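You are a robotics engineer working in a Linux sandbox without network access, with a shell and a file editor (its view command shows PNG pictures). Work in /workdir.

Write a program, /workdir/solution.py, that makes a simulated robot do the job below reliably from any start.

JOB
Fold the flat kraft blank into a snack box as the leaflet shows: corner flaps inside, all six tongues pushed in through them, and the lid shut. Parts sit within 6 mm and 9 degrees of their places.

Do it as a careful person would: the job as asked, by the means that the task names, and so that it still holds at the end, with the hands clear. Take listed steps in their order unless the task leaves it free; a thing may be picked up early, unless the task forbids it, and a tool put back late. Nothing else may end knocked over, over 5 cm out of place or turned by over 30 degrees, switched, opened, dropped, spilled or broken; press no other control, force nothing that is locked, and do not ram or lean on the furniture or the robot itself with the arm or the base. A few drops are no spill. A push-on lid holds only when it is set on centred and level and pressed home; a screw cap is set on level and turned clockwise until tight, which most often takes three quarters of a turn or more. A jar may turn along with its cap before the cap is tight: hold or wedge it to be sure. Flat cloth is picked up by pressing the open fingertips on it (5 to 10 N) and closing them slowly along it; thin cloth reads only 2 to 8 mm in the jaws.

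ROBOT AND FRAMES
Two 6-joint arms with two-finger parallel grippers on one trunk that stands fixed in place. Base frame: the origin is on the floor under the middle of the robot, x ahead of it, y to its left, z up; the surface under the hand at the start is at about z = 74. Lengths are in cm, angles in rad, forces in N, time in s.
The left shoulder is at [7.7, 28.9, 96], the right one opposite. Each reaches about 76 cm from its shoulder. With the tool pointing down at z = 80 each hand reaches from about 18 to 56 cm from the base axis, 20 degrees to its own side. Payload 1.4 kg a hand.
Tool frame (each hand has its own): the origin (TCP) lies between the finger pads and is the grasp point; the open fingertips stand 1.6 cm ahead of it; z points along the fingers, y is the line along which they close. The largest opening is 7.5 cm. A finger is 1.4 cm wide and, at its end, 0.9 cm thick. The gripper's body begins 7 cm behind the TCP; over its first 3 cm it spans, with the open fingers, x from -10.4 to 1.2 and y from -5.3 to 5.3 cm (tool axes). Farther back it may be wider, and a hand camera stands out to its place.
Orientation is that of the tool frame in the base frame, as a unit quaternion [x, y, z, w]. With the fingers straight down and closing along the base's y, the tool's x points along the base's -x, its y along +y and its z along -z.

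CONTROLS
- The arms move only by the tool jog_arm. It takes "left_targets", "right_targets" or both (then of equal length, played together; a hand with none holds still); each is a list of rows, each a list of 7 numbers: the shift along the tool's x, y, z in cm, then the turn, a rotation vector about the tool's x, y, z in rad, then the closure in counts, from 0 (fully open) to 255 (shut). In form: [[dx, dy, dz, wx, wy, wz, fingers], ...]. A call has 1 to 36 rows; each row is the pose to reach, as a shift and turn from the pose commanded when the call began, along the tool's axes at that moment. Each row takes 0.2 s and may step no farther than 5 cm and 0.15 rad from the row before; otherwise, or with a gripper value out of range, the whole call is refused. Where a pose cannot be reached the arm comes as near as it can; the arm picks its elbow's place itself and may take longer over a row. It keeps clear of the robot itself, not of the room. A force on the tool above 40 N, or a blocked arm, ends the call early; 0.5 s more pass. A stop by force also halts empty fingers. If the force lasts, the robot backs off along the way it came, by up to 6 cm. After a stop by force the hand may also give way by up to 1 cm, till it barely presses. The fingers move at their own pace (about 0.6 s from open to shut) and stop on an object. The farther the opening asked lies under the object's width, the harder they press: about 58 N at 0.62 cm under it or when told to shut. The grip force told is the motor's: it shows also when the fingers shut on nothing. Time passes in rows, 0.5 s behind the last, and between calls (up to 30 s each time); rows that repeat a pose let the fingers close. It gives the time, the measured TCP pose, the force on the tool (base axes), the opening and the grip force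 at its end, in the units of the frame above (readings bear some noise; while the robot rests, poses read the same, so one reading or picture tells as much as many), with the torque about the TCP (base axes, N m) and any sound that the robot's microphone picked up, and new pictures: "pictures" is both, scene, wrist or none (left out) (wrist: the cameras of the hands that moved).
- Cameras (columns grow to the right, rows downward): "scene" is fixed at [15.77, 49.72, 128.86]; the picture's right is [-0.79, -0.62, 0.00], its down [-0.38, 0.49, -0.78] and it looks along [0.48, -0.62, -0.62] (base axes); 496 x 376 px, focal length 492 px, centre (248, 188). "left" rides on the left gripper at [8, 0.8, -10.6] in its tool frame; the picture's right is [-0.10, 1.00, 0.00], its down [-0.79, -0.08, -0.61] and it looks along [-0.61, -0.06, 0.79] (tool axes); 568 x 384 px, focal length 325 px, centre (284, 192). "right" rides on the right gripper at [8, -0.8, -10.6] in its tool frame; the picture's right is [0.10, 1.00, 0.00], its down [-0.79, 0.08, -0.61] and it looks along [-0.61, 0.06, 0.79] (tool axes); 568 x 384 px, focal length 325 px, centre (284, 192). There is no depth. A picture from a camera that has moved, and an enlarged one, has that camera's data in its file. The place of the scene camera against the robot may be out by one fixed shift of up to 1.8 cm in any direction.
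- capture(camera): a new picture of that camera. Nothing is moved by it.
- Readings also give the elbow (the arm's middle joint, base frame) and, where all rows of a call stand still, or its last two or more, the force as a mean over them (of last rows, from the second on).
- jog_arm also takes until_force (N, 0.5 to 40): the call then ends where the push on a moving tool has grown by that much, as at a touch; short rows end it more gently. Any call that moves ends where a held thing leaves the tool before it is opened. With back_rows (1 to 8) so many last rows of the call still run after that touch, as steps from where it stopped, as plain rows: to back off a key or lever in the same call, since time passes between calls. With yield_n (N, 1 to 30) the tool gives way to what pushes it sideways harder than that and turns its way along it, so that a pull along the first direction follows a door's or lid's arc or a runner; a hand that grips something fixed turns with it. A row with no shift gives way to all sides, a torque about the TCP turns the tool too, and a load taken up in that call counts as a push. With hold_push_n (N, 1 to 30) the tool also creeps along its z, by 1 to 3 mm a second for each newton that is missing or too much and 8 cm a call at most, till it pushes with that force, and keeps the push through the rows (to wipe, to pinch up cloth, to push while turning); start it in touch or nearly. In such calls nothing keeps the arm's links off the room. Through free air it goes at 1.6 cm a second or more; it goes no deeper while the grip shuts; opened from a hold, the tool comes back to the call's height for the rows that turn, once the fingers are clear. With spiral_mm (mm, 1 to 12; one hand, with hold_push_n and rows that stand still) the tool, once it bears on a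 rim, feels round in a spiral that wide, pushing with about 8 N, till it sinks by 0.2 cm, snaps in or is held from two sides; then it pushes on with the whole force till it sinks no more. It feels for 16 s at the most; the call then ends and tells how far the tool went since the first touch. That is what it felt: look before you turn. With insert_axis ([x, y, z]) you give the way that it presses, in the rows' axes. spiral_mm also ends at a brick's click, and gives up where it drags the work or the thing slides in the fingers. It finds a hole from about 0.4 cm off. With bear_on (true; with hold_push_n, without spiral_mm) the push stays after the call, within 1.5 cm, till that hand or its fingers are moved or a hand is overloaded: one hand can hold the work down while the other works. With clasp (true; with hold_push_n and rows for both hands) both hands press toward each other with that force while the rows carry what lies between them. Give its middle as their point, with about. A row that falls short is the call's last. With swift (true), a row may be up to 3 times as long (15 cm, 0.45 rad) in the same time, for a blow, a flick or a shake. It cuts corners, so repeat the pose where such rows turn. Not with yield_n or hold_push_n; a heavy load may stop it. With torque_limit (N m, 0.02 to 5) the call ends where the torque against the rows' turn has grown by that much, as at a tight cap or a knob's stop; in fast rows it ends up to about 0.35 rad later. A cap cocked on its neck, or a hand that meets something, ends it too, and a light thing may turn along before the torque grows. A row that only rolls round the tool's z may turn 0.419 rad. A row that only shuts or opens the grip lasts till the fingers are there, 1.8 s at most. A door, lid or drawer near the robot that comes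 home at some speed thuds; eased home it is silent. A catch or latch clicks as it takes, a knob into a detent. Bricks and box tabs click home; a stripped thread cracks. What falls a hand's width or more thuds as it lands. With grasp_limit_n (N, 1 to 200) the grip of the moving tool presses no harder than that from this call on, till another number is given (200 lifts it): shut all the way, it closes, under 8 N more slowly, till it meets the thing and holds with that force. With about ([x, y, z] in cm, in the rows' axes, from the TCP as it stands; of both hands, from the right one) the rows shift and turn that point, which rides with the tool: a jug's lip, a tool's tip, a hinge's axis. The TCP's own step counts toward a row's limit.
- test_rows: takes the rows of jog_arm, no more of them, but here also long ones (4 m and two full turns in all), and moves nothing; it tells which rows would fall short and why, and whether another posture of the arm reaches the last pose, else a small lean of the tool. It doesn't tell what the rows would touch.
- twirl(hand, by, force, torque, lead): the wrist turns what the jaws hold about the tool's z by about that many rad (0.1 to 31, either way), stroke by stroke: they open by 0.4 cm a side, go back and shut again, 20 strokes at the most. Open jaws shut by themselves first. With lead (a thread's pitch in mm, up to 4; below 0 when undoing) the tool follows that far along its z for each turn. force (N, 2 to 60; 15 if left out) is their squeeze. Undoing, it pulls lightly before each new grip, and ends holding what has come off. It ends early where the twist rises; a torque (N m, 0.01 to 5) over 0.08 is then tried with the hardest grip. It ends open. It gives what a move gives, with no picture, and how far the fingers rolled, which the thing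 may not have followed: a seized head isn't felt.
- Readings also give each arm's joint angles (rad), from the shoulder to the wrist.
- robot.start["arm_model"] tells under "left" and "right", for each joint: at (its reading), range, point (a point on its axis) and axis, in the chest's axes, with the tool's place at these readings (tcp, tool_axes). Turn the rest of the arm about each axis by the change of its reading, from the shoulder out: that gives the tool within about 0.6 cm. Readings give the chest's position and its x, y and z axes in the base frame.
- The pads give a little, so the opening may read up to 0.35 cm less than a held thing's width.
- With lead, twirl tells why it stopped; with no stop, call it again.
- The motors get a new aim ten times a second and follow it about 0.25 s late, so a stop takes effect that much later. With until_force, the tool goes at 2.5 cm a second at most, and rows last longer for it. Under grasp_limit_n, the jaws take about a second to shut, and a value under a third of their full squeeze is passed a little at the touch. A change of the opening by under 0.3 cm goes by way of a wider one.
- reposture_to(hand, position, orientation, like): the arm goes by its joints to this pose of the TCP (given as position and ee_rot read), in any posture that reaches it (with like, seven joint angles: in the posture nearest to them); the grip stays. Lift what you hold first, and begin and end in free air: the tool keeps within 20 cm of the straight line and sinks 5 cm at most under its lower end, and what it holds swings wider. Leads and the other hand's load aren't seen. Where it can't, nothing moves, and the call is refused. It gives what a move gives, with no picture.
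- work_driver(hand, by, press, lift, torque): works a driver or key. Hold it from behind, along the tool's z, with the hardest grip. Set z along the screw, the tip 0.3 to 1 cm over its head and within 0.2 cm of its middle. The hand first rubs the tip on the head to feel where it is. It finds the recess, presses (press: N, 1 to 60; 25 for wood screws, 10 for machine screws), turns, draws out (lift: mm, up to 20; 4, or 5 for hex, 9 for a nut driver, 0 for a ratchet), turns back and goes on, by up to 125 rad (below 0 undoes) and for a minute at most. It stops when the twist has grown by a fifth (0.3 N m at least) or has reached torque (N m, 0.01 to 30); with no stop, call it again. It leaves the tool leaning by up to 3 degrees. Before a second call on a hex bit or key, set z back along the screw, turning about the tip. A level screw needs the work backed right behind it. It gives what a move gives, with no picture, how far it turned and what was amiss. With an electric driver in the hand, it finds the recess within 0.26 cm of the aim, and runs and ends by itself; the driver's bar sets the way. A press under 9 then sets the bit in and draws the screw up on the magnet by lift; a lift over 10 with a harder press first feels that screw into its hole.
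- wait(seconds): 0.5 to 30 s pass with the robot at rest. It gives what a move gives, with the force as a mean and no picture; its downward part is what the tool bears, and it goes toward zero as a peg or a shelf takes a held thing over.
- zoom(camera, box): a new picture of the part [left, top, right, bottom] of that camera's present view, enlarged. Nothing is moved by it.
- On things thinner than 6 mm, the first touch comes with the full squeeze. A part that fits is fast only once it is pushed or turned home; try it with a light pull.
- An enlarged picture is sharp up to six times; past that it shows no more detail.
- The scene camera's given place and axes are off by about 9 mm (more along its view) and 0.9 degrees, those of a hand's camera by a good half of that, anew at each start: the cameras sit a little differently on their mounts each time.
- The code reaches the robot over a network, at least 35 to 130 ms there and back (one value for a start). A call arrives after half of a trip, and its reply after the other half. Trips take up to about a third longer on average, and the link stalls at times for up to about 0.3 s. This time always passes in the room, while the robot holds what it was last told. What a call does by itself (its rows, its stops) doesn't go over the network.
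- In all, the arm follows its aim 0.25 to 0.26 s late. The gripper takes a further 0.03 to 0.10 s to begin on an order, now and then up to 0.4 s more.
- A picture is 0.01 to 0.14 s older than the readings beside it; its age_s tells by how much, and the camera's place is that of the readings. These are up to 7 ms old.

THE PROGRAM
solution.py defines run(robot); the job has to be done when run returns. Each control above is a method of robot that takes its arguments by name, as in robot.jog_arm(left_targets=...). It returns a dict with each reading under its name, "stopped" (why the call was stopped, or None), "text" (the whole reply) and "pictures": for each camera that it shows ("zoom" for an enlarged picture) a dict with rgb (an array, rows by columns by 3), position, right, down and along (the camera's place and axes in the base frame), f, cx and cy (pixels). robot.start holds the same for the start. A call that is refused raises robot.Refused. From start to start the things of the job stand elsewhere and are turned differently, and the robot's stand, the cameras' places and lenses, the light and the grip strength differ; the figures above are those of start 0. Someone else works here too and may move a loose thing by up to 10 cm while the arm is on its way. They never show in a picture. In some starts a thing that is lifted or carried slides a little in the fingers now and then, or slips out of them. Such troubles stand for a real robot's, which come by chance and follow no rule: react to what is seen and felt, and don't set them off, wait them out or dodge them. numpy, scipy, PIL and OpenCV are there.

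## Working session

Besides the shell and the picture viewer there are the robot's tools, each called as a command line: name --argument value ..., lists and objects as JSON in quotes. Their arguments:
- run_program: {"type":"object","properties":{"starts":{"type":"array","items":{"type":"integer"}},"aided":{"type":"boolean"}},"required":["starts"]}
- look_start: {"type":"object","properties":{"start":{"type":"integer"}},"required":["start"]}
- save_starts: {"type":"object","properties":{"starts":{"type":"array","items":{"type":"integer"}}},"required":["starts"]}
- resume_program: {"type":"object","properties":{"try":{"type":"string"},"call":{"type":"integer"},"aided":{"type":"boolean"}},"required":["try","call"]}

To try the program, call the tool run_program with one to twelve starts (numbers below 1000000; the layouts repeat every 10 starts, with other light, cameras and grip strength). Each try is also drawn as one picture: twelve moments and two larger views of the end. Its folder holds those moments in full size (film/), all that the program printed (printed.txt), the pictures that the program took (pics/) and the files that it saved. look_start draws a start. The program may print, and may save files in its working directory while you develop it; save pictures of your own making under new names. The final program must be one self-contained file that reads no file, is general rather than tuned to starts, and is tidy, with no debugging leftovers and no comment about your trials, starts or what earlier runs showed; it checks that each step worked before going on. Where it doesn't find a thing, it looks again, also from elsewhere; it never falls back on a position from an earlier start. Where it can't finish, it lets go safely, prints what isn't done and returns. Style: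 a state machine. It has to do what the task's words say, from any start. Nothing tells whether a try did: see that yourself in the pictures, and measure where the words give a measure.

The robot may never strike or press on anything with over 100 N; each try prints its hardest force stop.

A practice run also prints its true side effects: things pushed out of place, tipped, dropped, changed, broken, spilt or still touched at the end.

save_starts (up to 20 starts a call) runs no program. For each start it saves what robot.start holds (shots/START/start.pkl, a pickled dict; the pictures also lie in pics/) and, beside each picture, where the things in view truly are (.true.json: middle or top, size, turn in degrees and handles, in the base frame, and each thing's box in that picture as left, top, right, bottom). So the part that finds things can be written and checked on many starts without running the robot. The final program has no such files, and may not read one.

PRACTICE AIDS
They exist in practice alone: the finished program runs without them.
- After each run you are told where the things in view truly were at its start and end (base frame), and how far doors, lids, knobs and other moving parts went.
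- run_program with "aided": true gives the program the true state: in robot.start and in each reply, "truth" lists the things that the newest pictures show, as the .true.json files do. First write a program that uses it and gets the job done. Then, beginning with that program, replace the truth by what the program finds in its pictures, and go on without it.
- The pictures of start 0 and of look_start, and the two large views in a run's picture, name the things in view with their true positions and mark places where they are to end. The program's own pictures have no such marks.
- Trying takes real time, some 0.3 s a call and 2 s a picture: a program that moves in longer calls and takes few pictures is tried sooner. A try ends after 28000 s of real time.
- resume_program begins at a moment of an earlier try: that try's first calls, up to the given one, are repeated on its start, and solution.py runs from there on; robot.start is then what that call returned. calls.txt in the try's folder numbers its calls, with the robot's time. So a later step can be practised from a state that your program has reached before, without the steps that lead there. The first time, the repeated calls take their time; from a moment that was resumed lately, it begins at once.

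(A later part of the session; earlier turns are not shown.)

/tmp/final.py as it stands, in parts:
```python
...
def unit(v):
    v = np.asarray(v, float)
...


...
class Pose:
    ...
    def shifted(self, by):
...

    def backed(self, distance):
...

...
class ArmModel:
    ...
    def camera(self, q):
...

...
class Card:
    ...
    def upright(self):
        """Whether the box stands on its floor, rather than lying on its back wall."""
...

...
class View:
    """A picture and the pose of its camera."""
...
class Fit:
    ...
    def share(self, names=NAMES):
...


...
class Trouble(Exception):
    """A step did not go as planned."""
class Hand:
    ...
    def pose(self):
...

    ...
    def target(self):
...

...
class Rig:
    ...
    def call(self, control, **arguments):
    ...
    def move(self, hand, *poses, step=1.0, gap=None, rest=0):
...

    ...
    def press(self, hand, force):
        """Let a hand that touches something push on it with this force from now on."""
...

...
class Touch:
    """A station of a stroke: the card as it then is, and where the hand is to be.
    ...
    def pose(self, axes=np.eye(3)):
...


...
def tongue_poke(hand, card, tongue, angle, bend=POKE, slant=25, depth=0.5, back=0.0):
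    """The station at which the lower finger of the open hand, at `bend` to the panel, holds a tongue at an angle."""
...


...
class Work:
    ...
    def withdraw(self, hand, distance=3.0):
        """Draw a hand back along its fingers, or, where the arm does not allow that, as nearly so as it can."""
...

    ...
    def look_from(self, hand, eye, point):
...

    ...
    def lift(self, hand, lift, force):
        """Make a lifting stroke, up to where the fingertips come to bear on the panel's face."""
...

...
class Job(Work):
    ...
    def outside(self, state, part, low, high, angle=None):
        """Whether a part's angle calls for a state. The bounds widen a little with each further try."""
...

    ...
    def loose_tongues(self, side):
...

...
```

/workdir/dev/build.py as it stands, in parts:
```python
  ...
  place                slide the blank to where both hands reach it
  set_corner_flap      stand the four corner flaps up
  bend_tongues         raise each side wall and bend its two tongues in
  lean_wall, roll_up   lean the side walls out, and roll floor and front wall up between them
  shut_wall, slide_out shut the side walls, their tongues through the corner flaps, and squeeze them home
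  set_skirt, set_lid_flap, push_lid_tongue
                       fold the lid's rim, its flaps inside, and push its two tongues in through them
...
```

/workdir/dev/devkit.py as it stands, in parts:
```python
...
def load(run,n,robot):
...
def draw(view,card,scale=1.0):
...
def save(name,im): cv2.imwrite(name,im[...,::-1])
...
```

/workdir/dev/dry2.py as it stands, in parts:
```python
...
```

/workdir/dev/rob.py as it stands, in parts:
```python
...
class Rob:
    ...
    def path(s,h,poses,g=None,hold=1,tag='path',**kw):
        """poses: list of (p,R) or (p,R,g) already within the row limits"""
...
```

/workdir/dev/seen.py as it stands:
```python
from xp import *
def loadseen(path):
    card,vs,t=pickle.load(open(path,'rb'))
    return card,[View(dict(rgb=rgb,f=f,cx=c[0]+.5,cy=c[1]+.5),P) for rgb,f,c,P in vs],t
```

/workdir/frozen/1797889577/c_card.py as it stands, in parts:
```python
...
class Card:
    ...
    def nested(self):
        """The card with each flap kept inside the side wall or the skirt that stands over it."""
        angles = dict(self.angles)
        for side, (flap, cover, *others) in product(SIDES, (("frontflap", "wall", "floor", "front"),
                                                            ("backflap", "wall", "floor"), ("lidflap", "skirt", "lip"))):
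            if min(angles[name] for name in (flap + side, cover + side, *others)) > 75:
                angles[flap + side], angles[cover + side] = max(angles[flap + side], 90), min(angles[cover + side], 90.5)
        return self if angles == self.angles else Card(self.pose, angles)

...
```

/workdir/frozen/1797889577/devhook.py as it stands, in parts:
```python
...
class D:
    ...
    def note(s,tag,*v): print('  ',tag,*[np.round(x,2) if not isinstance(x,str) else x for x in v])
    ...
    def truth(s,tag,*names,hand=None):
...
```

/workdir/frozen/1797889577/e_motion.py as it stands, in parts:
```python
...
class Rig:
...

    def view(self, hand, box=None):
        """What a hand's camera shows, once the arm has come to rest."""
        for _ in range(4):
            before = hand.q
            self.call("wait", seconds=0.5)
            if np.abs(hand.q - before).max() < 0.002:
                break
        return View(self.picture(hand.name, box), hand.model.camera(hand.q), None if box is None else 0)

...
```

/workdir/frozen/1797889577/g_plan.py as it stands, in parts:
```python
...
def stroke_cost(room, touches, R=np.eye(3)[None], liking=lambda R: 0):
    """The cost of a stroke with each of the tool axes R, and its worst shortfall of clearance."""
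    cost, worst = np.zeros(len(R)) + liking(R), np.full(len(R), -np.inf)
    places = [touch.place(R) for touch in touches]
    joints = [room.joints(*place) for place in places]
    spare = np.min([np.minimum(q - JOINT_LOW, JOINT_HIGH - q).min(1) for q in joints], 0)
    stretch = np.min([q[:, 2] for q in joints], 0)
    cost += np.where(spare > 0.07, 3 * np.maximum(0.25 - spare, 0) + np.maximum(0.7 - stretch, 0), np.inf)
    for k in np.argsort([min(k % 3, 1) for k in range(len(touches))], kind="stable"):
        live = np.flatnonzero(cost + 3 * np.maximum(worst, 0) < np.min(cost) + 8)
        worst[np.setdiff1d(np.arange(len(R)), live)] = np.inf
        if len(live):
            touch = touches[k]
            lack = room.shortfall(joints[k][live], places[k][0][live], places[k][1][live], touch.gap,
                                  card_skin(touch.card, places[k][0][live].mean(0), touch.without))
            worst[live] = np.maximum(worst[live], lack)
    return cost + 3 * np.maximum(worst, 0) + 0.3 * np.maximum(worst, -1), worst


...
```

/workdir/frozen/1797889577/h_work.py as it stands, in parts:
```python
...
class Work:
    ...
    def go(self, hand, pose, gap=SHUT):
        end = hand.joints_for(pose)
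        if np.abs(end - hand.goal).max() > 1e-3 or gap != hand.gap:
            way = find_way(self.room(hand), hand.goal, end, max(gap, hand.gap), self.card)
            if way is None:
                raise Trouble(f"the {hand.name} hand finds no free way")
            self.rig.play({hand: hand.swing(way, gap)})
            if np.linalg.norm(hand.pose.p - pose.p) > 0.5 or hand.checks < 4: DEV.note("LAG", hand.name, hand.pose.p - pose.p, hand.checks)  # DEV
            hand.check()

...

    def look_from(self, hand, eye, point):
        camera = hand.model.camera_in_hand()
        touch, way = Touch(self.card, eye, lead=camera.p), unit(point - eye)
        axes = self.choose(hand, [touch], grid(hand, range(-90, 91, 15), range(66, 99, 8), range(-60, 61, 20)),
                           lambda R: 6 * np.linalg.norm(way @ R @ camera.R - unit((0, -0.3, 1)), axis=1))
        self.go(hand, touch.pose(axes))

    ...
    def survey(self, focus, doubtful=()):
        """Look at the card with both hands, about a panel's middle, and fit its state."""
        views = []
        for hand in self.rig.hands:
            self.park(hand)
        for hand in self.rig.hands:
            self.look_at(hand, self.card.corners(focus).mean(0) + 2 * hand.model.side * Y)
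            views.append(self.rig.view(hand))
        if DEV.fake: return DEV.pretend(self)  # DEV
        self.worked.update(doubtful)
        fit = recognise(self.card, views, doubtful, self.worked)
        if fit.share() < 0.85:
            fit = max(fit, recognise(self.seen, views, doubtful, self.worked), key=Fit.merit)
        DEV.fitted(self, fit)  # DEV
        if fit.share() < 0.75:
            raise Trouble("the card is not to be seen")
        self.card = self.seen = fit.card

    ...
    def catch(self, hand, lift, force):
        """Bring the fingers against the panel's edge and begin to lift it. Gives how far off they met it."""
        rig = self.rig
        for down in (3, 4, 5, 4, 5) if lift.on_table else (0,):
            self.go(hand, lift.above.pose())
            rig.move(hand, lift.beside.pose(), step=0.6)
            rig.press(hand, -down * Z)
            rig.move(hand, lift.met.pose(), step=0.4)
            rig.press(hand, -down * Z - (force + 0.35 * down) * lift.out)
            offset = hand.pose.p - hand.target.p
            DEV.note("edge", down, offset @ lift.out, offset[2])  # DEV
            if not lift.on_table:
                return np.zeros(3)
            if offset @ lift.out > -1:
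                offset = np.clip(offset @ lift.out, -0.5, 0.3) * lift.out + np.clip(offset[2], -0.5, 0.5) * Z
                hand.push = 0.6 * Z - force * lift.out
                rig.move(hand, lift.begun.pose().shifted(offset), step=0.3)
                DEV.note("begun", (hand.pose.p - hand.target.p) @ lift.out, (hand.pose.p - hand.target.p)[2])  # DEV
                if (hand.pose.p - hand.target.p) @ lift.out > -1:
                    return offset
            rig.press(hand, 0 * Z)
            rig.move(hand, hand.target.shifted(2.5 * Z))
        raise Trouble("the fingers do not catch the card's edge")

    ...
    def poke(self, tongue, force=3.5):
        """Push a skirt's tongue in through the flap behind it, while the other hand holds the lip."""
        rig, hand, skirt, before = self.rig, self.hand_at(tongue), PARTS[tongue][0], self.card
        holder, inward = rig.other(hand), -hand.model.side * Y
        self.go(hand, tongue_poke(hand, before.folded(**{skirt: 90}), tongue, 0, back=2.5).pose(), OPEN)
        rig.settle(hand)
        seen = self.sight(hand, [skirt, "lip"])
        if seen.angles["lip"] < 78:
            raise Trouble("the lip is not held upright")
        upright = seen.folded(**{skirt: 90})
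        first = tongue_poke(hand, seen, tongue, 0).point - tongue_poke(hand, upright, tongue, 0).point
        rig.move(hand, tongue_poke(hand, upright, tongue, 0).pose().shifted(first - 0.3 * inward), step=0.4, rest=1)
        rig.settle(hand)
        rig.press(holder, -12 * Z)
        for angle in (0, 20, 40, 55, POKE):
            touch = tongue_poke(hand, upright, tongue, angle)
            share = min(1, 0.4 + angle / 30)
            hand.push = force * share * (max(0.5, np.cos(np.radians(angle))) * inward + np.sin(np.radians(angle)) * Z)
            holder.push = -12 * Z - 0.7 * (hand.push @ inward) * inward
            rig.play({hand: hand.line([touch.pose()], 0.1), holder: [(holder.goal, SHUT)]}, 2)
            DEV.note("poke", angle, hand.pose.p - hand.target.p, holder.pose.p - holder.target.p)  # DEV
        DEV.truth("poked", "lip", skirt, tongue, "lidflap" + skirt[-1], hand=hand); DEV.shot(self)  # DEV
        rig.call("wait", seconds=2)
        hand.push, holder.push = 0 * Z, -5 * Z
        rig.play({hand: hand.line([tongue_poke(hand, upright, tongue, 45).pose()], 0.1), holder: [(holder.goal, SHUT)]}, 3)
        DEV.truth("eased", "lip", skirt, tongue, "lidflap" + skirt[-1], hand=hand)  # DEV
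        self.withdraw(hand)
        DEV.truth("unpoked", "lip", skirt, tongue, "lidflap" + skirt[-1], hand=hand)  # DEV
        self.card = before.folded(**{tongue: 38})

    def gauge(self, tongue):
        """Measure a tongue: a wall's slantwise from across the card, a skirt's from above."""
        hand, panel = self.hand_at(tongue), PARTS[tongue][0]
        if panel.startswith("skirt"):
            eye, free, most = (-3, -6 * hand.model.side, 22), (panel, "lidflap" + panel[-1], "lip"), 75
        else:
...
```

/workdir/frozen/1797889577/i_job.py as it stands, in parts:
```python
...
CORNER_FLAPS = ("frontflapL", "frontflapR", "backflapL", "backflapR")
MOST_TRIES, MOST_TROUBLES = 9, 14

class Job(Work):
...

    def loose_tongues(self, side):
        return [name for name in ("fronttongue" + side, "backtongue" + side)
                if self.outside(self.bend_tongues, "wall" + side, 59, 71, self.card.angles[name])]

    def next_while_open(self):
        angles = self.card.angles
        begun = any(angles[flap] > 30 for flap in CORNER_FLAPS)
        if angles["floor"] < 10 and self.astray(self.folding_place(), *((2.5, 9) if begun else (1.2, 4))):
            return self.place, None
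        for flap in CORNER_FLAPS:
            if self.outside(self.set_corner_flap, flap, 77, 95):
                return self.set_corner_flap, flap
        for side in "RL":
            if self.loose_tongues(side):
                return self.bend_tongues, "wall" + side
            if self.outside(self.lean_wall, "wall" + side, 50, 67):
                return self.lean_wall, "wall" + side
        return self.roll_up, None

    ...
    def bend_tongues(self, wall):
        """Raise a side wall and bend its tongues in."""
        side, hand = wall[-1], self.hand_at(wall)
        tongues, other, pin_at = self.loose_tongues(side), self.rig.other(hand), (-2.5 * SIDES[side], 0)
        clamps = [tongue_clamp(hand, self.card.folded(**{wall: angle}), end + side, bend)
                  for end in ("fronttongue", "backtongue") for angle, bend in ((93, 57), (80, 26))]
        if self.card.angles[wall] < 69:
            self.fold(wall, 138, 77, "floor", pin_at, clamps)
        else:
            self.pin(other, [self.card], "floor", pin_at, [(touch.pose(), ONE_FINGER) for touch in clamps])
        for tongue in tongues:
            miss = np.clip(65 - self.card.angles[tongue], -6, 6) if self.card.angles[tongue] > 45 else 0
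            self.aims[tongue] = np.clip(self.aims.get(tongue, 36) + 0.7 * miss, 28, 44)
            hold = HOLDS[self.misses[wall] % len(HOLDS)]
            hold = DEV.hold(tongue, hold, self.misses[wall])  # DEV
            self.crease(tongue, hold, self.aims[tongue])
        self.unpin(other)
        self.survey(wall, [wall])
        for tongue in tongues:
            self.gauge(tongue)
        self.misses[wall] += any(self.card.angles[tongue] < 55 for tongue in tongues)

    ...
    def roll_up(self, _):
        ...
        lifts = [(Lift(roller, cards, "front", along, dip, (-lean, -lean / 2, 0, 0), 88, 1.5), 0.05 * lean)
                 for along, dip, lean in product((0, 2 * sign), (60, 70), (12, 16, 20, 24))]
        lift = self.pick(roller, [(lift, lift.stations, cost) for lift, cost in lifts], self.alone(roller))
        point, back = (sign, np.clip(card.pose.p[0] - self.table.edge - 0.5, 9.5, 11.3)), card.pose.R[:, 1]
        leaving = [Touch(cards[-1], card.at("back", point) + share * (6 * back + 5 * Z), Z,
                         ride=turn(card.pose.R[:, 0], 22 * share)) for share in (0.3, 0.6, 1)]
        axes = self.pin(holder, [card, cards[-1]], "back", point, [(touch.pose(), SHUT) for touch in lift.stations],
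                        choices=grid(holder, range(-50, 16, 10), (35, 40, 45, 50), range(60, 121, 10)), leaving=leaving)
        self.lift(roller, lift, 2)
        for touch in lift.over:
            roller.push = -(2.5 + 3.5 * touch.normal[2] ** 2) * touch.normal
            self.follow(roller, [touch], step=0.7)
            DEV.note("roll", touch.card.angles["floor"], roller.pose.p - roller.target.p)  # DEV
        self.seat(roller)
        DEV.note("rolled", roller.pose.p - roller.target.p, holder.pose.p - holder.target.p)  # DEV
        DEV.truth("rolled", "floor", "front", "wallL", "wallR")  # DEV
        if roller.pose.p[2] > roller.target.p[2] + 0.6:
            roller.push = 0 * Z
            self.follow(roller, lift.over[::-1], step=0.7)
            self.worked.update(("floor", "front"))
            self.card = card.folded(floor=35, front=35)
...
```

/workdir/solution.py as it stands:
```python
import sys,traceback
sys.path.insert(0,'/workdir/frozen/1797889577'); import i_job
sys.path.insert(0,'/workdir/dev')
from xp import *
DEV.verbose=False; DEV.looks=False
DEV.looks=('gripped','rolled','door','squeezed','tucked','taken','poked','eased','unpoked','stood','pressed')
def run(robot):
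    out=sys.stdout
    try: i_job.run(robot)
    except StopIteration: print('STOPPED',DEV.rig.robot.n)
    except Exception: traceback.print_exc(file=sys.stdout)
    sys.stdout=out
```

```bash
cd /workdir; sed -n 76,112p runs/078_start56/log.txt | cut -c1-150; ls runs/078_start56/zoom_*; cat > /tmp/z.py <<'E'
import sys,pickle,warnings; warnings.simplefilter('ignore'); sys.path.insert(0,'/workdir/dev')
from xp import *
import devkit
ims=[]
for f in sys.argv[1:]:
    card,views,t=pickle.load(open(f,'rb')); rgb,fo,c,prior=views[0]
    v=View(dict(rgb=rgb,f=fo,cx=c[0],cy=c[1]),prior,0)
    ims.append(np.hstack([rgb,devkit.draw(v,card,1)]))
devkit.save('/tmp/z.png',np.vstack(ims))
E
python3 /tmp/z.py $(ls runs/078_start56/zoom_fronttongueL*.pkl | head -3); grep -h "^   gauge " runs/07[78]_start*/log.txt | awk '{printf "%s:%.0f ",substr($2,1,1) substr($2,length($2)),$4}'
```

```text
   gripped wallL=80.2 fronttongueL=75.5  gap=0.51 off=[0.   0.13 0.06]
   HOLD backtongueL (0.6, 0.18) 0
   sight (311, 327) [-0.12  0.1   0.1 ] 75.7
   gripped wallL=74.8 backtongueL=74.4  gap=0.53 off=[ 0.12 -0.05  0.07]
  SEEN 356 t=563 (1239, 1283) [50.  -0.4] 90.9
   gauge fronttongueL 65 3.47
   GAUGE fronttongueL -1.5 64.9
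   gauge backtongueL 13 0.99
   GAUGE backtongueL -1.5 63.1
STATE 363 bend_tongues wallL t=571 cpu=38
   HOLD fronttongueL (0.6, 0.3) 1
   sight (208, 225) [-0.05 -0.05 -0.  ] 75.0
   gripped wallL=73.5 fronttongueL=71.6  gap=0.52 off=[ 0.07 -0.   -0.03]
   HOLD backtongueL (0.6, 0.3) 1
   sight (271, 281) [-0.01  0.    0.05] 73.1
   gripped wallL=72.6 backtongueL=75.5  gap=0.53 off=[0.1  0.15 0.02]
  SEEN 410 t=638 (1192, 1244) [50.  -0.3] 90.9 wallL=74 skirtL=11 fronttongueL=65(68)
   LAG left [ 0.52 -0.15  0.4 ] 1050
   gauge fronttongueL 72 3.92
   GAUGE fronttongueL -1.5 67.7
   gauge backtongueL 36 0.25
   GAUGE backtongueL -1.5 64.7
STATE 418 bend_tongues wallL t=644 cpu=42
   HOLD fronttongueL (0.55, 0) 2
   sight (210, 221) [-0.08 -0.02  0.01] 73.4
   gripped wallL=68.2 fronttongueL=67.2  gap=0.46 off=[ 0.2  -0.26 -0.1 ]
   HOLD backtongueL (0.55, 0) 2
   sight (264, 272) [ 0.11 -0.18  0.02] 73.5
   gripped wallL=70.4 backtongueL=70.1  gap=0.52 off=[-0.06 -0.16 -0.13]
  SEEN 464 t=695 (1189, 1234) [50.  -0.2] 91.4 backtongueL=65(68)
   LAG left [ 0.47 -0.33  0.58] 1055
   gauge fronttongueL 68 7.4
   GAUGE fronttongueL 66.5 64.7
   gauge backtongueL 69 4.72
   GAUGE backtongueL 67.5 67.7
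STATE 472 lean_wall wallL t=701 cpu=45
  SEEN 493 t=724 (1239, 1279) [49.9 -0.1] 91.6 wallR=60(63)
runs/078_start56/zoom_backtongueL_363.pkl
runs/078_start56/zoom_backtongueL_418.pkl
runs/078_start56/zoom_backtongueL_472.pkl
runs/078_start56/zoom_backtongueR_275.pkl
runs/078_start56/zoom_fronttongueL_360.pkl
runs/078_start56/zoom_fronttongueL_415.pkl
runs/078_start56/zoom_fronttongueL_469.pkl
runs/078_start56/zoom_fronttongueR_272.pkl
runs/078_start56/zoom_lidtongueL_987.pkl
runs/078_start56/zoom_lidtongueR_941.pkl
fR:-0 bR:7 fR:17 fL:17 bL:16 lR:15 lL:16 fR:8 bR:15 fL:19 bL:17 lR:14 lL:14 fR:18 bR:19 fL:20 bL:19 lR:14 lL:16 fR:11 bR:14 fL:21 bL:20 lR:13 lL:14 fR:16 bR:16 fL:19 bL:19 lR:14 lL:16 fR:12 bR:13 fL:20 bL:19 lR:15 lL:16 fR:14 bR:14 fL:20 bL:18 lR:12 lL:14 fR:20 bR:20 fL:18 bL:19 lR:13 lL:17 fR:21 bR:21 fL:20 bL:17 lR:12 lL:15 fR:20 bR:20 fL:20 bL:20 lR:14 lL:14 fR:4 bR:6 fL:21 bL:19 lR:14 lL:16 fR:15 bR:21 fL:18 bL:18 lR:14 lL:16 fR:7 bR:19 fL:21 bL:19 lR:14 lL:14 fR:16 bR:14 fL:15 bL:17 lR:13 lL:14 fR:21 bR:19 bR:21 fL:17 bL:13 lR:16 lL:17 fR:19 bR:20 fL:21 bL:19 lR:15 lL:16 fR:21 bR:20 fL:3 bL:1 fL:4 bL:0 fL:7 bL:5 lR:15 lL:16 fR:22 bR:21 fL:17 bL:17 lR:15 lL:16 fR:20 bR:20 fL:21 bL:18 fL:19 lR:13 lL:10 fR:18 bR:17 fL:20 bL:20 lR:15 lL:15 
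```

View /tmp/z.png

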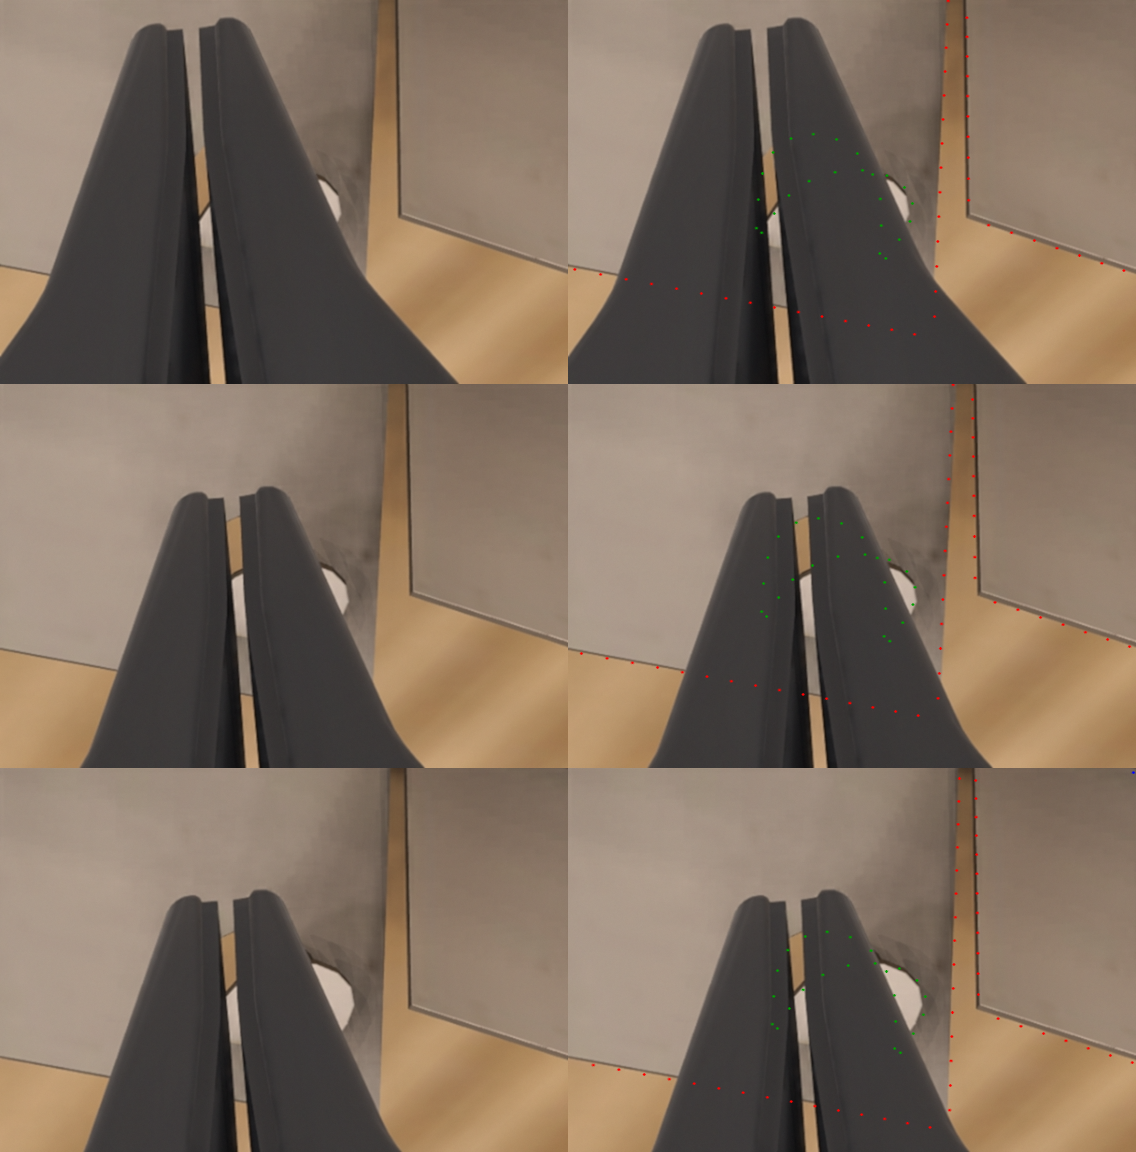

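```bash
cd /workdir; for r in runs/077_start4* runs/078_start5*; do echo -n "${r: -2}: "; awk '/^STATE/{p=($3=="set_lid_flap" || $3=="set_skirt"); if(p) printf " #%s%s ",substr($4,1,1),substr($4,length($4))} p && /^   edge/{printf "e%s/%s ",$3,$4} p && /^   risen/{printf "r%s ",$2} p&&/SEEN/{for(i=1;i<=NF;i++) if ($i ~ /^(skirt|lidflap)/) printf "%s ",$i}' $r/log.txt | sed 's/lidflap/f/g; s/skirt/s/g; s/#s\(.\) e[^ ]* r[^ ]*/#s\1/g'; echo; done; grep -c . /dev/null; for r in runs/078_start5*; do echo -n "${r: -2}: "; grep "^STATE" $r/log.txt | awk '{print $3}' | uniq -c | awk '{printf "%s%s ",$2,($1>1?"*"$1:"")}' | sed 's/find calibrate //; s/set_corner_flap/C/g; s/bend_tongues/B/g; s/lean_wall/W/g; s/set_lid_flap/F/g; s/set_skirt/S/g; s/push_lid_tongue/T/g; s/shut_wall/D/g; s/slide_out/O/g'; echo; done
```

```text
40:  #sR sR=92  #sR  #sL sL=91  #lR e0.03/0.02 r-0.18 fL=1 fR=4  #lR e0.67/0.01 r1.22  #lL e0.22/-0.05 r1.31 fL=95 
41:  #sR sR=85  #sR sR=91  #sL  #lR e0.47/-0.03 r-1.21 fR=2  #lR e0.44/-0.08 r1.19  #lL e0.1/-0.06 r1.35 fL=95  #sL sL=90 
42:  #sR sR=85(84)  #sL  #lR e0.02/-0.12 r1.25 fL=2 sR=75  #sR sR=90  #lL e0.08/0.01 r1.47 
43:  #sR  #sL  #lR e0.1/-0.07 r1.27 fL=2 fR=95  #lL e0.01/-0.01 r1.35 
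44:  #sR sR=84  #sR  #sL  #lR e-0.83/0.03 e0.3/-0.05 r-1.55 fR=4  #lR e0.06/-0.09 r1.25  #lL e0.14/-0.07 r1.33 fL=96 
45:  #sR sL=4(12) sR=91  #sL  #lR e0.12/-0.04 r1.42  #lL e0.07/-0.03 r1.26 
46:  #sR sR=92  #sR  #sL  #lR e0.74/0.1 r-1.47 fL=2 fR=5  #lR e0.1/0.06 r1.34 sR=90 fR=95  #lL e0.69/-0.0 r1.49 fL=96 
47:  #sR  #sL sL=86  #lR e-0.02/-0.05 r1.27 fL=2  #lL e0.57/-0.05 r-1.26 fL=6  #lL e0.15/-0.13 r1.17 
48:  #sR  #sL  #lR e0.14/0.05 r1.36 fR=96  #lL e0.18/-0.04 r1.47 fL=95 
49:  #sR sR=85  #sL  #lR e0.73/-0.03 e0.64/-0.04 e0.64/-0.08 r-1.27 fR=1  #sR  #lR e0.36/-0.08 r-1.35 fR=1  #lR e0.1/-0.07 r1.3  #lL e0.21/0.01 r1.5 fL=96 
50:  #sR  #sL  #lR e0.07/0.02 r-0.59 fR=4  #lR e0.12/-0.0 r1.33 fR=95  #lR fR=89  #lL e0.06/-0.06 r1.33 
51:  #sR  #sL sL=91  #lR e0.21/-0.06 r1.22  #lL e0.16/-0.04 r1.45 
52:  #sR sR=85  #sR sR=86  #sL  #lR e0.28/-0.16 r1.26  #lL e0.2/-0.01 r1.46 
53:  #sR  #sL sL=84  #sL sL=91  #lR e0.24/-0.02 r1.24  #lL e-0.02/-0.09 r1.32  #lL e-0.09/0.04 r-0.06 fL=94 
54:  #sR sR=86  #sL  #lR e0.56/-0.01 r-1.45 fR=3  #sR  #lR e0.66/-0.05 r1.36  #lL e0.12/-0.09 r1.27 
55:  #sR sL=4(12)  #sL  #lR e0.06/-0.11 r1.32  #lL e0.13/-0.04 r1.41 
56:  #sR sL=5(12)  #sL sL=85  #lR e0.02/0.09 r1.38 fL=2 sR=70(78)  #sR sR=91  #lL e0.36/-0.02 r1.32 sL=77  #sL sL=92  #lR fR=89  #sR  #sL 
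57:  #sR  #sL  #lR e0.44/-0.08 r-1.3 fR=4  #lR e0.14/-0.11 r1.2  #lL e0.24/-0.06 r1.35 
58:  #sR  #sL sL=91  #lR e0.16/0.11 r-0.49 fL=2 fR=5  #lR e0.18/0.07 r1.32 fR=95  #lR fR=90  #lL e0.21/0.05 r1.57 fL=95  #lL fL=90  #lL e0.1/-0.04 r0.02 fL=97  #lL 
59:  #sR  #sL  #lR e0.57/-0.01 e0.83/0.03 e0.76/-0.02 r-1.24 fL=2 fR=2  #lR e0.61/-0.07 r-1.22 fR=1  #lR e0.37/-0.07 r1.35 fR=94  #lL e0.12/-0.07 r1.45 
0
50: place C*5 B W B W roll_up D O S*2 F*4 T*2 stand_up tuck_flap*2 shut_lid press_lip 
51: place C*4 B W B*2 W roll_up D O S*2 F*2 T*2 stand_up tuck_flap*2 shut_lid press_lip 
52: place C*5 B W B W roll_up D O S*3 F*2 T*2 stand_up tuck_flap*2 shut_lid press_lip 
53: place*2 C*4 B W B W roll_up D O S*3 F*3 T*2 stand_up tuck_flap*2 shut_lid press_lip 
54: place C*4 B*2 W B W roll_up D O S*2 F S F*2 T*2 stand_up tuck_flap*2 shut_lid press_lip 
55: place C*4 B W B W roll_up D O S*2 F*2 T*2 stand_up tuck_flap look_again tuck_flap shut_lid press_lip 
56: place C*4 B W B*3 W roll_up look_again roll_up*2 D O S*2 F S F S F S*2 T*2 stand_up tuck_flap*2 shut_lid press_lip 
57: place*2 C*5 B W B W roll_up D O S*2 F*3 T*2 stand_up tuck_flap*2 shut_lid press_lip 
58: place*2 C*4 B W B*2 W roll_up*3 look_again roll_up look_again roll_up look_again roll_up look_again roll_up*2 D O S*2 F*7 T*2 stand_up tuck_flap*2 shut_lid press_lip 
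59: place*2 C*5 B W B W roll_up*2 D O S*2 F*4 T*2 stand_up tuck_flap*2 shut_lid press_lip 
```

```bash
cd /workdir; python3 - <<'E'
import sys; sys.path.insert(0,'dev'); from ed import sub
sub('g','''    cost += np.where(spare > 0.07, 3 * np.maximum(0.25 - spare, 0) + np.maximum(0.7 - stretch, 0), np.inf)
''','''    straight = np.maximum(0.7 - stretch, 0) + 7 * np.maximum(0.6 - stretch, 0)  # A nearly straight arm sways.
    cost += np.where(spare > 0.07, 3 * np.maximum(0.25 - spare, 0) + straight, np.inf)
''')
sub('e','''    def view(self, hand, box=None):
        """What a hand's camera shows, once the arm has come to rest."""
        for _ in range(4):
            before = hand.q
            self.call("wait", seconds=0.5)
            if np.abs(hand.q - before).max() < 0.002:
                break
''','''    def await_rest(self, hand):
        for _ in range(6):
            before = hand.q
            self.call("wait", seconds=0.5)
            if np.abs(hand.q - before).max() < 0.002:
                break

    def view(self, hand, box=None):
        """What a hand's camera shows, once the arm has come to rest."""
        self.await_rest(hand)
''')
sub('h','''            if np.linalg.norm(hand.pose.p - pose.p) > 0.5 or hand.checks < 4: DEV.note("LAG", hand.name, hand.pose.p - pose.p, hand.checks)  # DEV
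''','''            if np.linalg.norm(hand.pose.p - pose.p) > 0.5:
                DEV.note("LAG", hand.name, hand.pose.p - pose.p, hand.checks, hand.goal)  # DEV
                self.rig.await_rest(hand)
                DEV.note("REST", hand.name, hand.pose.p - pose.p)  # DEV
''')
sub('h','''        touch, way = Touch(self.card, eye, lead=camera.p), unit(point - eye)''','''        touch, way = Touch(self.card, eye, gap=OPEN, lead=camera.p), unit(point - eye)''')
sub('h','''                           lambda R: 6 * np.linalg.norm(way @ R @ camera.R - unit((0, -0.3, 1)), axis=1))
        self.go(hand, touch.pose(axes))''','''                           lambda R: 6 * np.linalg.norm(way @ R @ camera.R - unit((0, -0.3, 1)), axis=1))
        self.go(hand, touch.pose(axes), OPEN)''')
sub('h','''    def look_from(self, hand, eye, point):
''','''    def look_from(self, hand, eye, point):
        """Bring the camera to a place, with the fingers opened out of its way."""
''')
sub('h','''            rig.press(hand, -down * Z - (force + 0.35 * down) * lift.out)
''','''            for share in (1, 0.5):
                rig.press(hand, -share * down * Z - (force + 0.35 * down) * lift.out)
                if (hand.pose.p - hand.target.p) @ lift.out < 0.3:
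                    break
''')
sub('h','''        DEV.truth("unpoked", "lip", skirt, tongue, "lidflap" + skirt[-1], hand=hand)  # DEV
''','''        DEV.truth("unpoked", "lip", skirt, tongue, "lidflap" + skirt[-1], hand=hand)  # DEV
        beside = tongue_poke(hand, upright, tongue, 0).pose().shifted(-2 * upright.pose.R[:, 1])
        rig.move(hand, beside.backed(2), beside, step=0.5)
        rig.press(hand, 3 * inward)
        rig.call("wait", seconds=2)
        self.withdraw(hand)
        DEV.truth("smoothed", "lip", skirt, tongue, "lidflap" + skirt[-1], hand=hand)  # DEV
''')
sub('h','''"""Push a skirt's tongue in through the flap behind it, while the other hand holds the lip."""''',
 '''"""Push a skirt's tongue in through the flap behind it, while the other hand holds the lip.

        The finger drags the skirt outward as it leaves, and so it then presses the skirt back."""''')
sub('i','''    def loose_tongues(self, side):
        return [name for name in ("fronttongue" + side, "backtongue" + side)
                if self.outside(self.bend_tongues, "wall" + side, 59, 71, self.card.angles[name])]

''','')
sub('i','''            if self.loose_tongues(side):
''','''            if any(self.outside(self.bend_tongues, "wall" + side, *BENT, angles[end + side]) for end in WALL_TONGUES):
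''')
sub('i','''MOST_TRIES, MOST''','''WALL_TONGUES = ("fronttongue", "backtongue")
BENT = (61, 71)  # The angles within which a wall's tongue is left.
MOST_TRIES, MOST''')
sub('i','''        tongues, other, pin_at = self.loose_tongues(side), self.rig.other(hand), (-2.5 * SIDES[side], 0)
''','''        tongues = [end + side for end in WALL_TONGUES if not BENT[0] <= self.card.angles[end + side] <= BENT[1]]
        other, pin_at = self.rig.other(hand), (-2.5 * SIDES[side], 0)
''')
sub('i','''for end in ("fronttongue", "backtongue") for angle''','''for end in WALL_TONGUES for angle''')
sub('i','''        self.lift(roller, lift, 2)
''','''        self.lift(roller, lift, 2)
        if (roller.pose.p - roller.target.p) @ lift.out < -0.7:
            self.worked.add("front")
            raise Trouble("the front wall does not rise")
''')
E
grep -n "" runs/078_start55/log.txt | sed -n '/STATE.*stand_up/,$p' | cut -c1-170 | head -20; cat /tmp/v.py | head -30
```

```text
153:STATE 672 stand_up  t=1029 cpu=61
154:   stood lid=0.6 lip=83.0 skirtL=84.1 skirtR=90.7 box=[45.8, 9.8] 160 t0 
155:  SEEN 688 t=1064 (631, 785) [44.3  4.8] 160.2 lid=4 backflapL=44(90) lidtongueL=38(40) lidflapR=90(94) lidtongueR=43(51)
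156:STATE 688 tuck_flap frontflapR t=1064 cpu=68
157:   tucked wallR=90.4 frontflapR=90.0 fronttongueR=?  gap=0.21 off=[ 0.12  0.09 -0.  ]
158:  SEEN 707 t=1099 (662, 896) [46.1  4.1] -177.8 skirtL=83 lidflapL=92 lidtongueL=38(40) frontflapR=98(90) lidflapR=92(94) lidtongueR=43(51)
159:TROUBLE 707 the card is not to be seen < tuck_flap survey
160:tuck flap frontflapR: the card is not to be seen
161:STATE 711 look_again  t=1104 cpu=75
162:  SEEN 719 t=1117 (810, 968) [46.2  4.1] -177.8 backflapL=90? skirtL=82(84) lidflapL=90(92) lidtongueL=37(40) lidflapR=90(94) lidtongueR=43(51)
163:STATE 719 tuck_flap frontflapL t=1117 cpu=81
164:   tucked wallL=90.2 frontflapL=89.8 fronttongueL=67.1  gap=0.15 off=[ 0.09 -0.03  0.06]
165:  SEEN 735 t=1144 (663, 837) [46.2  3.6] -177.6 lip=82 lidtongueL=37(40) frontflapR=92(90) lidflapR=90(94) lidtongueR=43(51)
166:STATE 735 shut_lid  t=1144 cpu=87
167:   pressed lid=91.3 lip=83.4 skirtL=83.3 skirtR=88.3 lidtongueL=34.1 lidtongueR=29.1 box=[46.3, 8.4] -177 t0 
168:  SEEN 751 t=1174 (622, 707) [47.   3.4] -177.2 floor=86(89) front=90(89) lid=94(91) lip=84 wallL=84(90) backflapL=74(90) lidtongueL=37(34) wallR=85(90) backflapR=93(
169:STATE 751 press_lip  t=1174 cpu=89
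170:  SEEN 778 t=1220 (623, 711) [47.1  3.4] -177.1 floor=86(89) lid=94(91) wallL=83(90) backflapL=74(90) wallR=84(90) backflapR=93(90)
171:The box is folded and shut.
172:END 780 t=1223 cpu=91
import sys; sys.path.insert(0,'/workdir/dev')
from seen import *
ims=[]
for path in sys.argv[1:]:
    card,views,t=loadseen(path)
    fit=recognise(card,views,[],[]); row=[]
    print(fit.support(),{n:fit.support([n]) for n in NAMES if fit.support([n])[1]})
    for v,f in zip(fit.views,fit.matches):
        im=cv2.resize(v.rgb,None,fx=1.6,fy=1.6,interpolation=cv2.INTER_CUBIC).copy()
        m=cv2.resize(v.dark.astype('u1'),None,fx=1.6,fy=1.6)>0; im[m]=im[m]//2+np.array([0,0,60],'u1')
        px=v.project(f['points'])[0]; ok=(f['trust']>0)&(np.abs(f['offset'])<0.8+0.03*f['scale'])
        for p,o,op in zip(px,ok,f['open']):
            if op: cv2.circle(im,tuple(((p+.5)*1.6).astype(int)),1,(0,255,0) if o else (255,0,0),-1)
        row.append(im)
    ims.append(np.hstack(row))
cv2.imwrite('/tmp/v.png',np.vstack(ims)[...,::-1])
```

```bash
cd /workdir; sed -n '/^def mend/,/^def gauge_tongue/p' src/d_vision.py; python3 /tmp/v.py runs/078_start55/seen_688.pkl runs/078_start55/seen_735.pkl 2>&1 | cut -c1-600; grep -h -A3 "STATE.*\(stand_up\|tuck_flap\|shut_lid\|press_lip\)" runs/078_start5*/log.txt | grep SEEN | sed 's/.*t=[0-9]* (\([0-9]*\), \([0-9]*\)).*/\1 \2/' | awk '{printf "%.2f ",$1/$2}'
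```

```text
def mend(fit, refine, doubtful, others=()):
    """Try other angles for the doubtful creases, and for those of the others that the pictures do not bear out."""
    for name in NAMES[1:]:
        hits, shown = fit.support([name])
        if name in doubtful or (name in others and shown >= 10 and hits < 0.8 * shown):
            other = scan_crease(fit.card, name, fit.views)
            if abs(other.angles[name] - fit.card.angles[name]) > 2:
                other = refine(other)
                fit = other if other.merit() > fit.merit() + 8 * (name not in doubtful) else fit
    return fit


def recognise(card, views, doubtful, others):
    """Fit the card to some views, starting from how it is expected to be."""
    spread = (0.5, 0.5, 0.1, 2, 2, 3) if card.upright() else (0.5, 0.5, 0.03, 0.3, 0.3, 3)

    def refine(guess):
        return Fit(guess, views, spread, dict.fromkeys(PANELS[1:], 4), np.repeat((0.03, 0.1), 3))

    best = refine(card)
    if best.share() > 0.6:
        best = mend(best, refine, doubtful, others)
    if best.share() < 0.85:
        guesses = [best] + [refine(guess) for guess in search_table(card, views, 12, 36)]
        best = mend(max(guesses, key=Fit.merit), refine, doubtful, others)
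    return best


def gauge_tongue(card, tongue, view, free, most):
(623, 784) {'floor': (49, 58), 'front': (55, 76), 'lid': (23, 57), 'lip': (7, 8), 'wallL': (34, 41), 'frontflapL': (50, 70), 'backflapL': (34, 70), 'skirtL': (25, 26), 'fronttongueL': (12, 12), 'wallR': (119, 125), 'frontflapR': (51, 56), 'backflapR': (23, 26), 'skirtR': (108, 113), 'lidflapR': (16, 20), 'fronttongueR': (9, 9), 'backtongueR': (3, 10), 'lidtongueR': (5, 7)}
(662, 840) {'floor': (61, 70), 'front': (67, 76), 'lid': (30, 56), 'wallL': (27, 28), 'frontflapL': (43, 57), 'backflapL': (64, 89), 'skirtL': (65, 70), 'lidflapL': (1, 8), 'fronttongueL': (8, 8), 'backtongueL': (12, 12), 'wallR': (51, 93), 'frontflapR': (45, 57), 'backflapR': (76, 89), 'skirtR': (83, 91), 'lidflapR': (11, 14), 'fronttongueR': (6, 8), 'backtongueR': (10, 12), 'lidtongueR': (2, 2)}
0.87 0.89 0.87 0.91 0.84 0.90 0.89 0.89 0.90 0.91 0.93 0.91 0.88 0.88 0.93 0.94 0.87 0.85 0.91 0.93 0.86 0.82 0.83 0.91 0.86 0.80 0.74 0.79 0.88 0.88 0.85 0.81 0.79 0.81 0.82 0.89 0.87 0.84 0.90 0.91 0.89 0.86 0.86 0.86 0.88 
```

View /tmp/v.png

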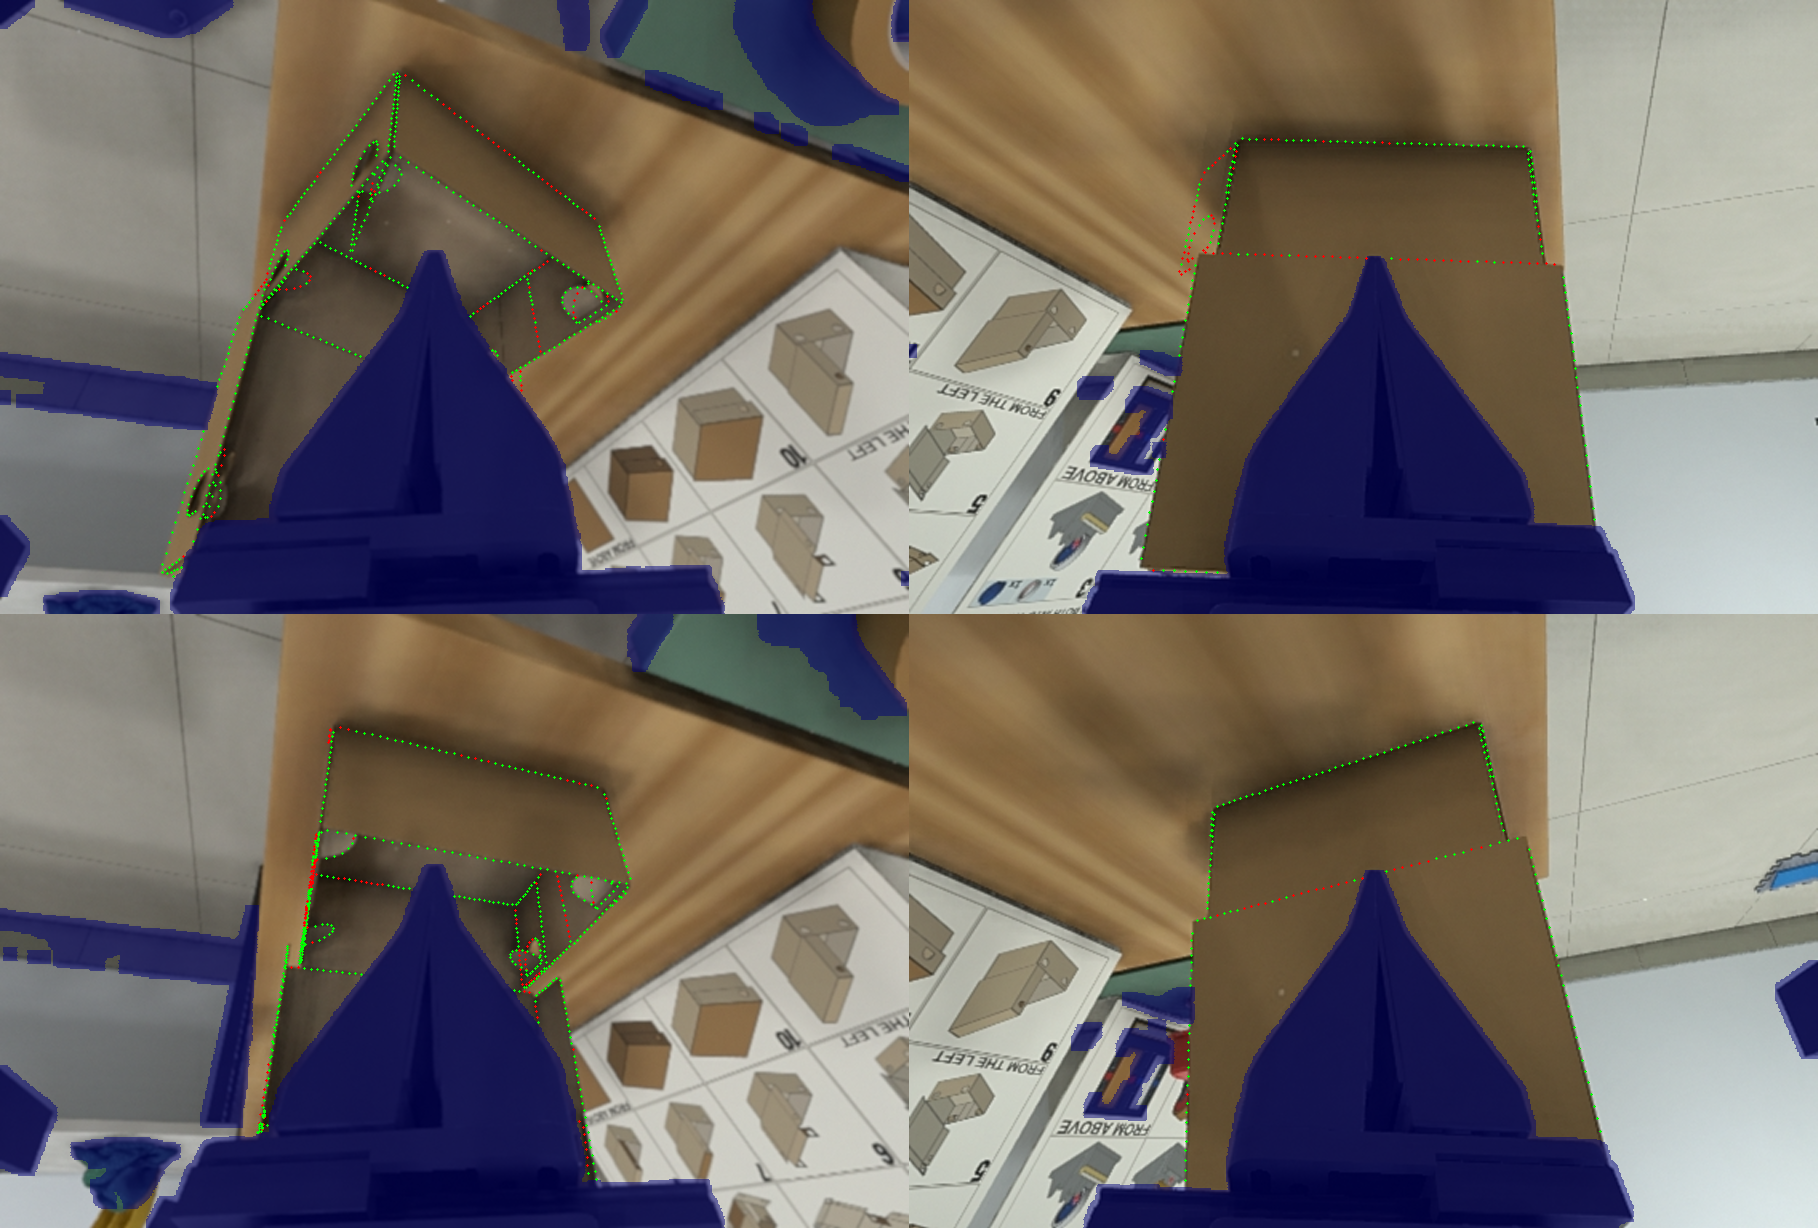

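```bash
cd /workdir; python3 - <<'E'
import sys; sys.path.insert(0,'dev'); from ed import sub
sub('c','''        for side, (flap, cover, *others) in product(SIDES, (("frontflap", "wall", "floor", "front"),
                                                            ("backflap", "wall", "floor"), ("lidflap", "skirt", "lip"))):
            if min(angles[name] for name in (flap + side, cover + side, *others)) > 75:''','''        for side, (flap, cover, *others) in product(SIDES, (("frontflap", "wall", "floor", "front"),
                                                            ("backflap", "wall", "floor"), ("lidflap", "skirt", "lip"))):
            if min(angles[name] for name in (cover + side, *others)) > 75:''')
sub('h','''        if fit.share() < 0.75:
            raise Trouble("the card is not to be seen")''','''        if fit.share() < (0.68 if fit.card.upright() else 0.75):  # The edges inside a standing box are dim.
            raise Trouble("the card is not to be seen")''')
E
grep -n "nested" src/*.py; python3 /tmp/v.py runs/078_start55/seen_688.pkl 2>&1 | cut -c1-100; (python3 dev/dry2.py 2 > /tmp/d1.txt 2>&1 & python3 dev/dry2.py 5 > /tmp/d9.txt 2>&1; wait); grep -h "TROUBLE\|choose\|pick\|^None\|rows\|Error" /tmp/d1.txt /tmp/d9.txt;  (python3 dev/dry2.py 3 > /tmp/d1.txt 2>&1 & python3 dev/dry2.py 7 > /tmp/d9.txt 2>&1; wait); grep -h "TROUBLE\|choose\|pick\|^None\|rows\|Error" /tmp/d1.txt /tmp/d9.txt
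```

```text
src/c_card.py:75:    def nested(self):
src/d_vision.py:119:        self.prior = self.card = card.nested()
src/d_vision.py:160:                         {n: card.angles[n] + np.degrees(d) for n, d in zip(NAMES, change[6:first])}).nested()
(614, 745) {'floor': (49, 58), 'front': (57, 76), 'lid': (22, 57), 'lip': (7, 8), 'wallL': (25, 29),
None
rows 3709
   choose R (-65, 62, 0) 1.6/0.4
   choose R (-95, 62, 0) 2.1/0.4
   choose R (-95, 62, 0) 2.1/0.4
None
rows 3625
None
rows 3809
None
rows 3721
```

```bash
cd /workdir; python3 dev/go.py "DEV.looks=('rolled','squeezed','tucked','taken','poked','unpoked','smoothed','stood','pressed')"
```

```text
(no output)
```

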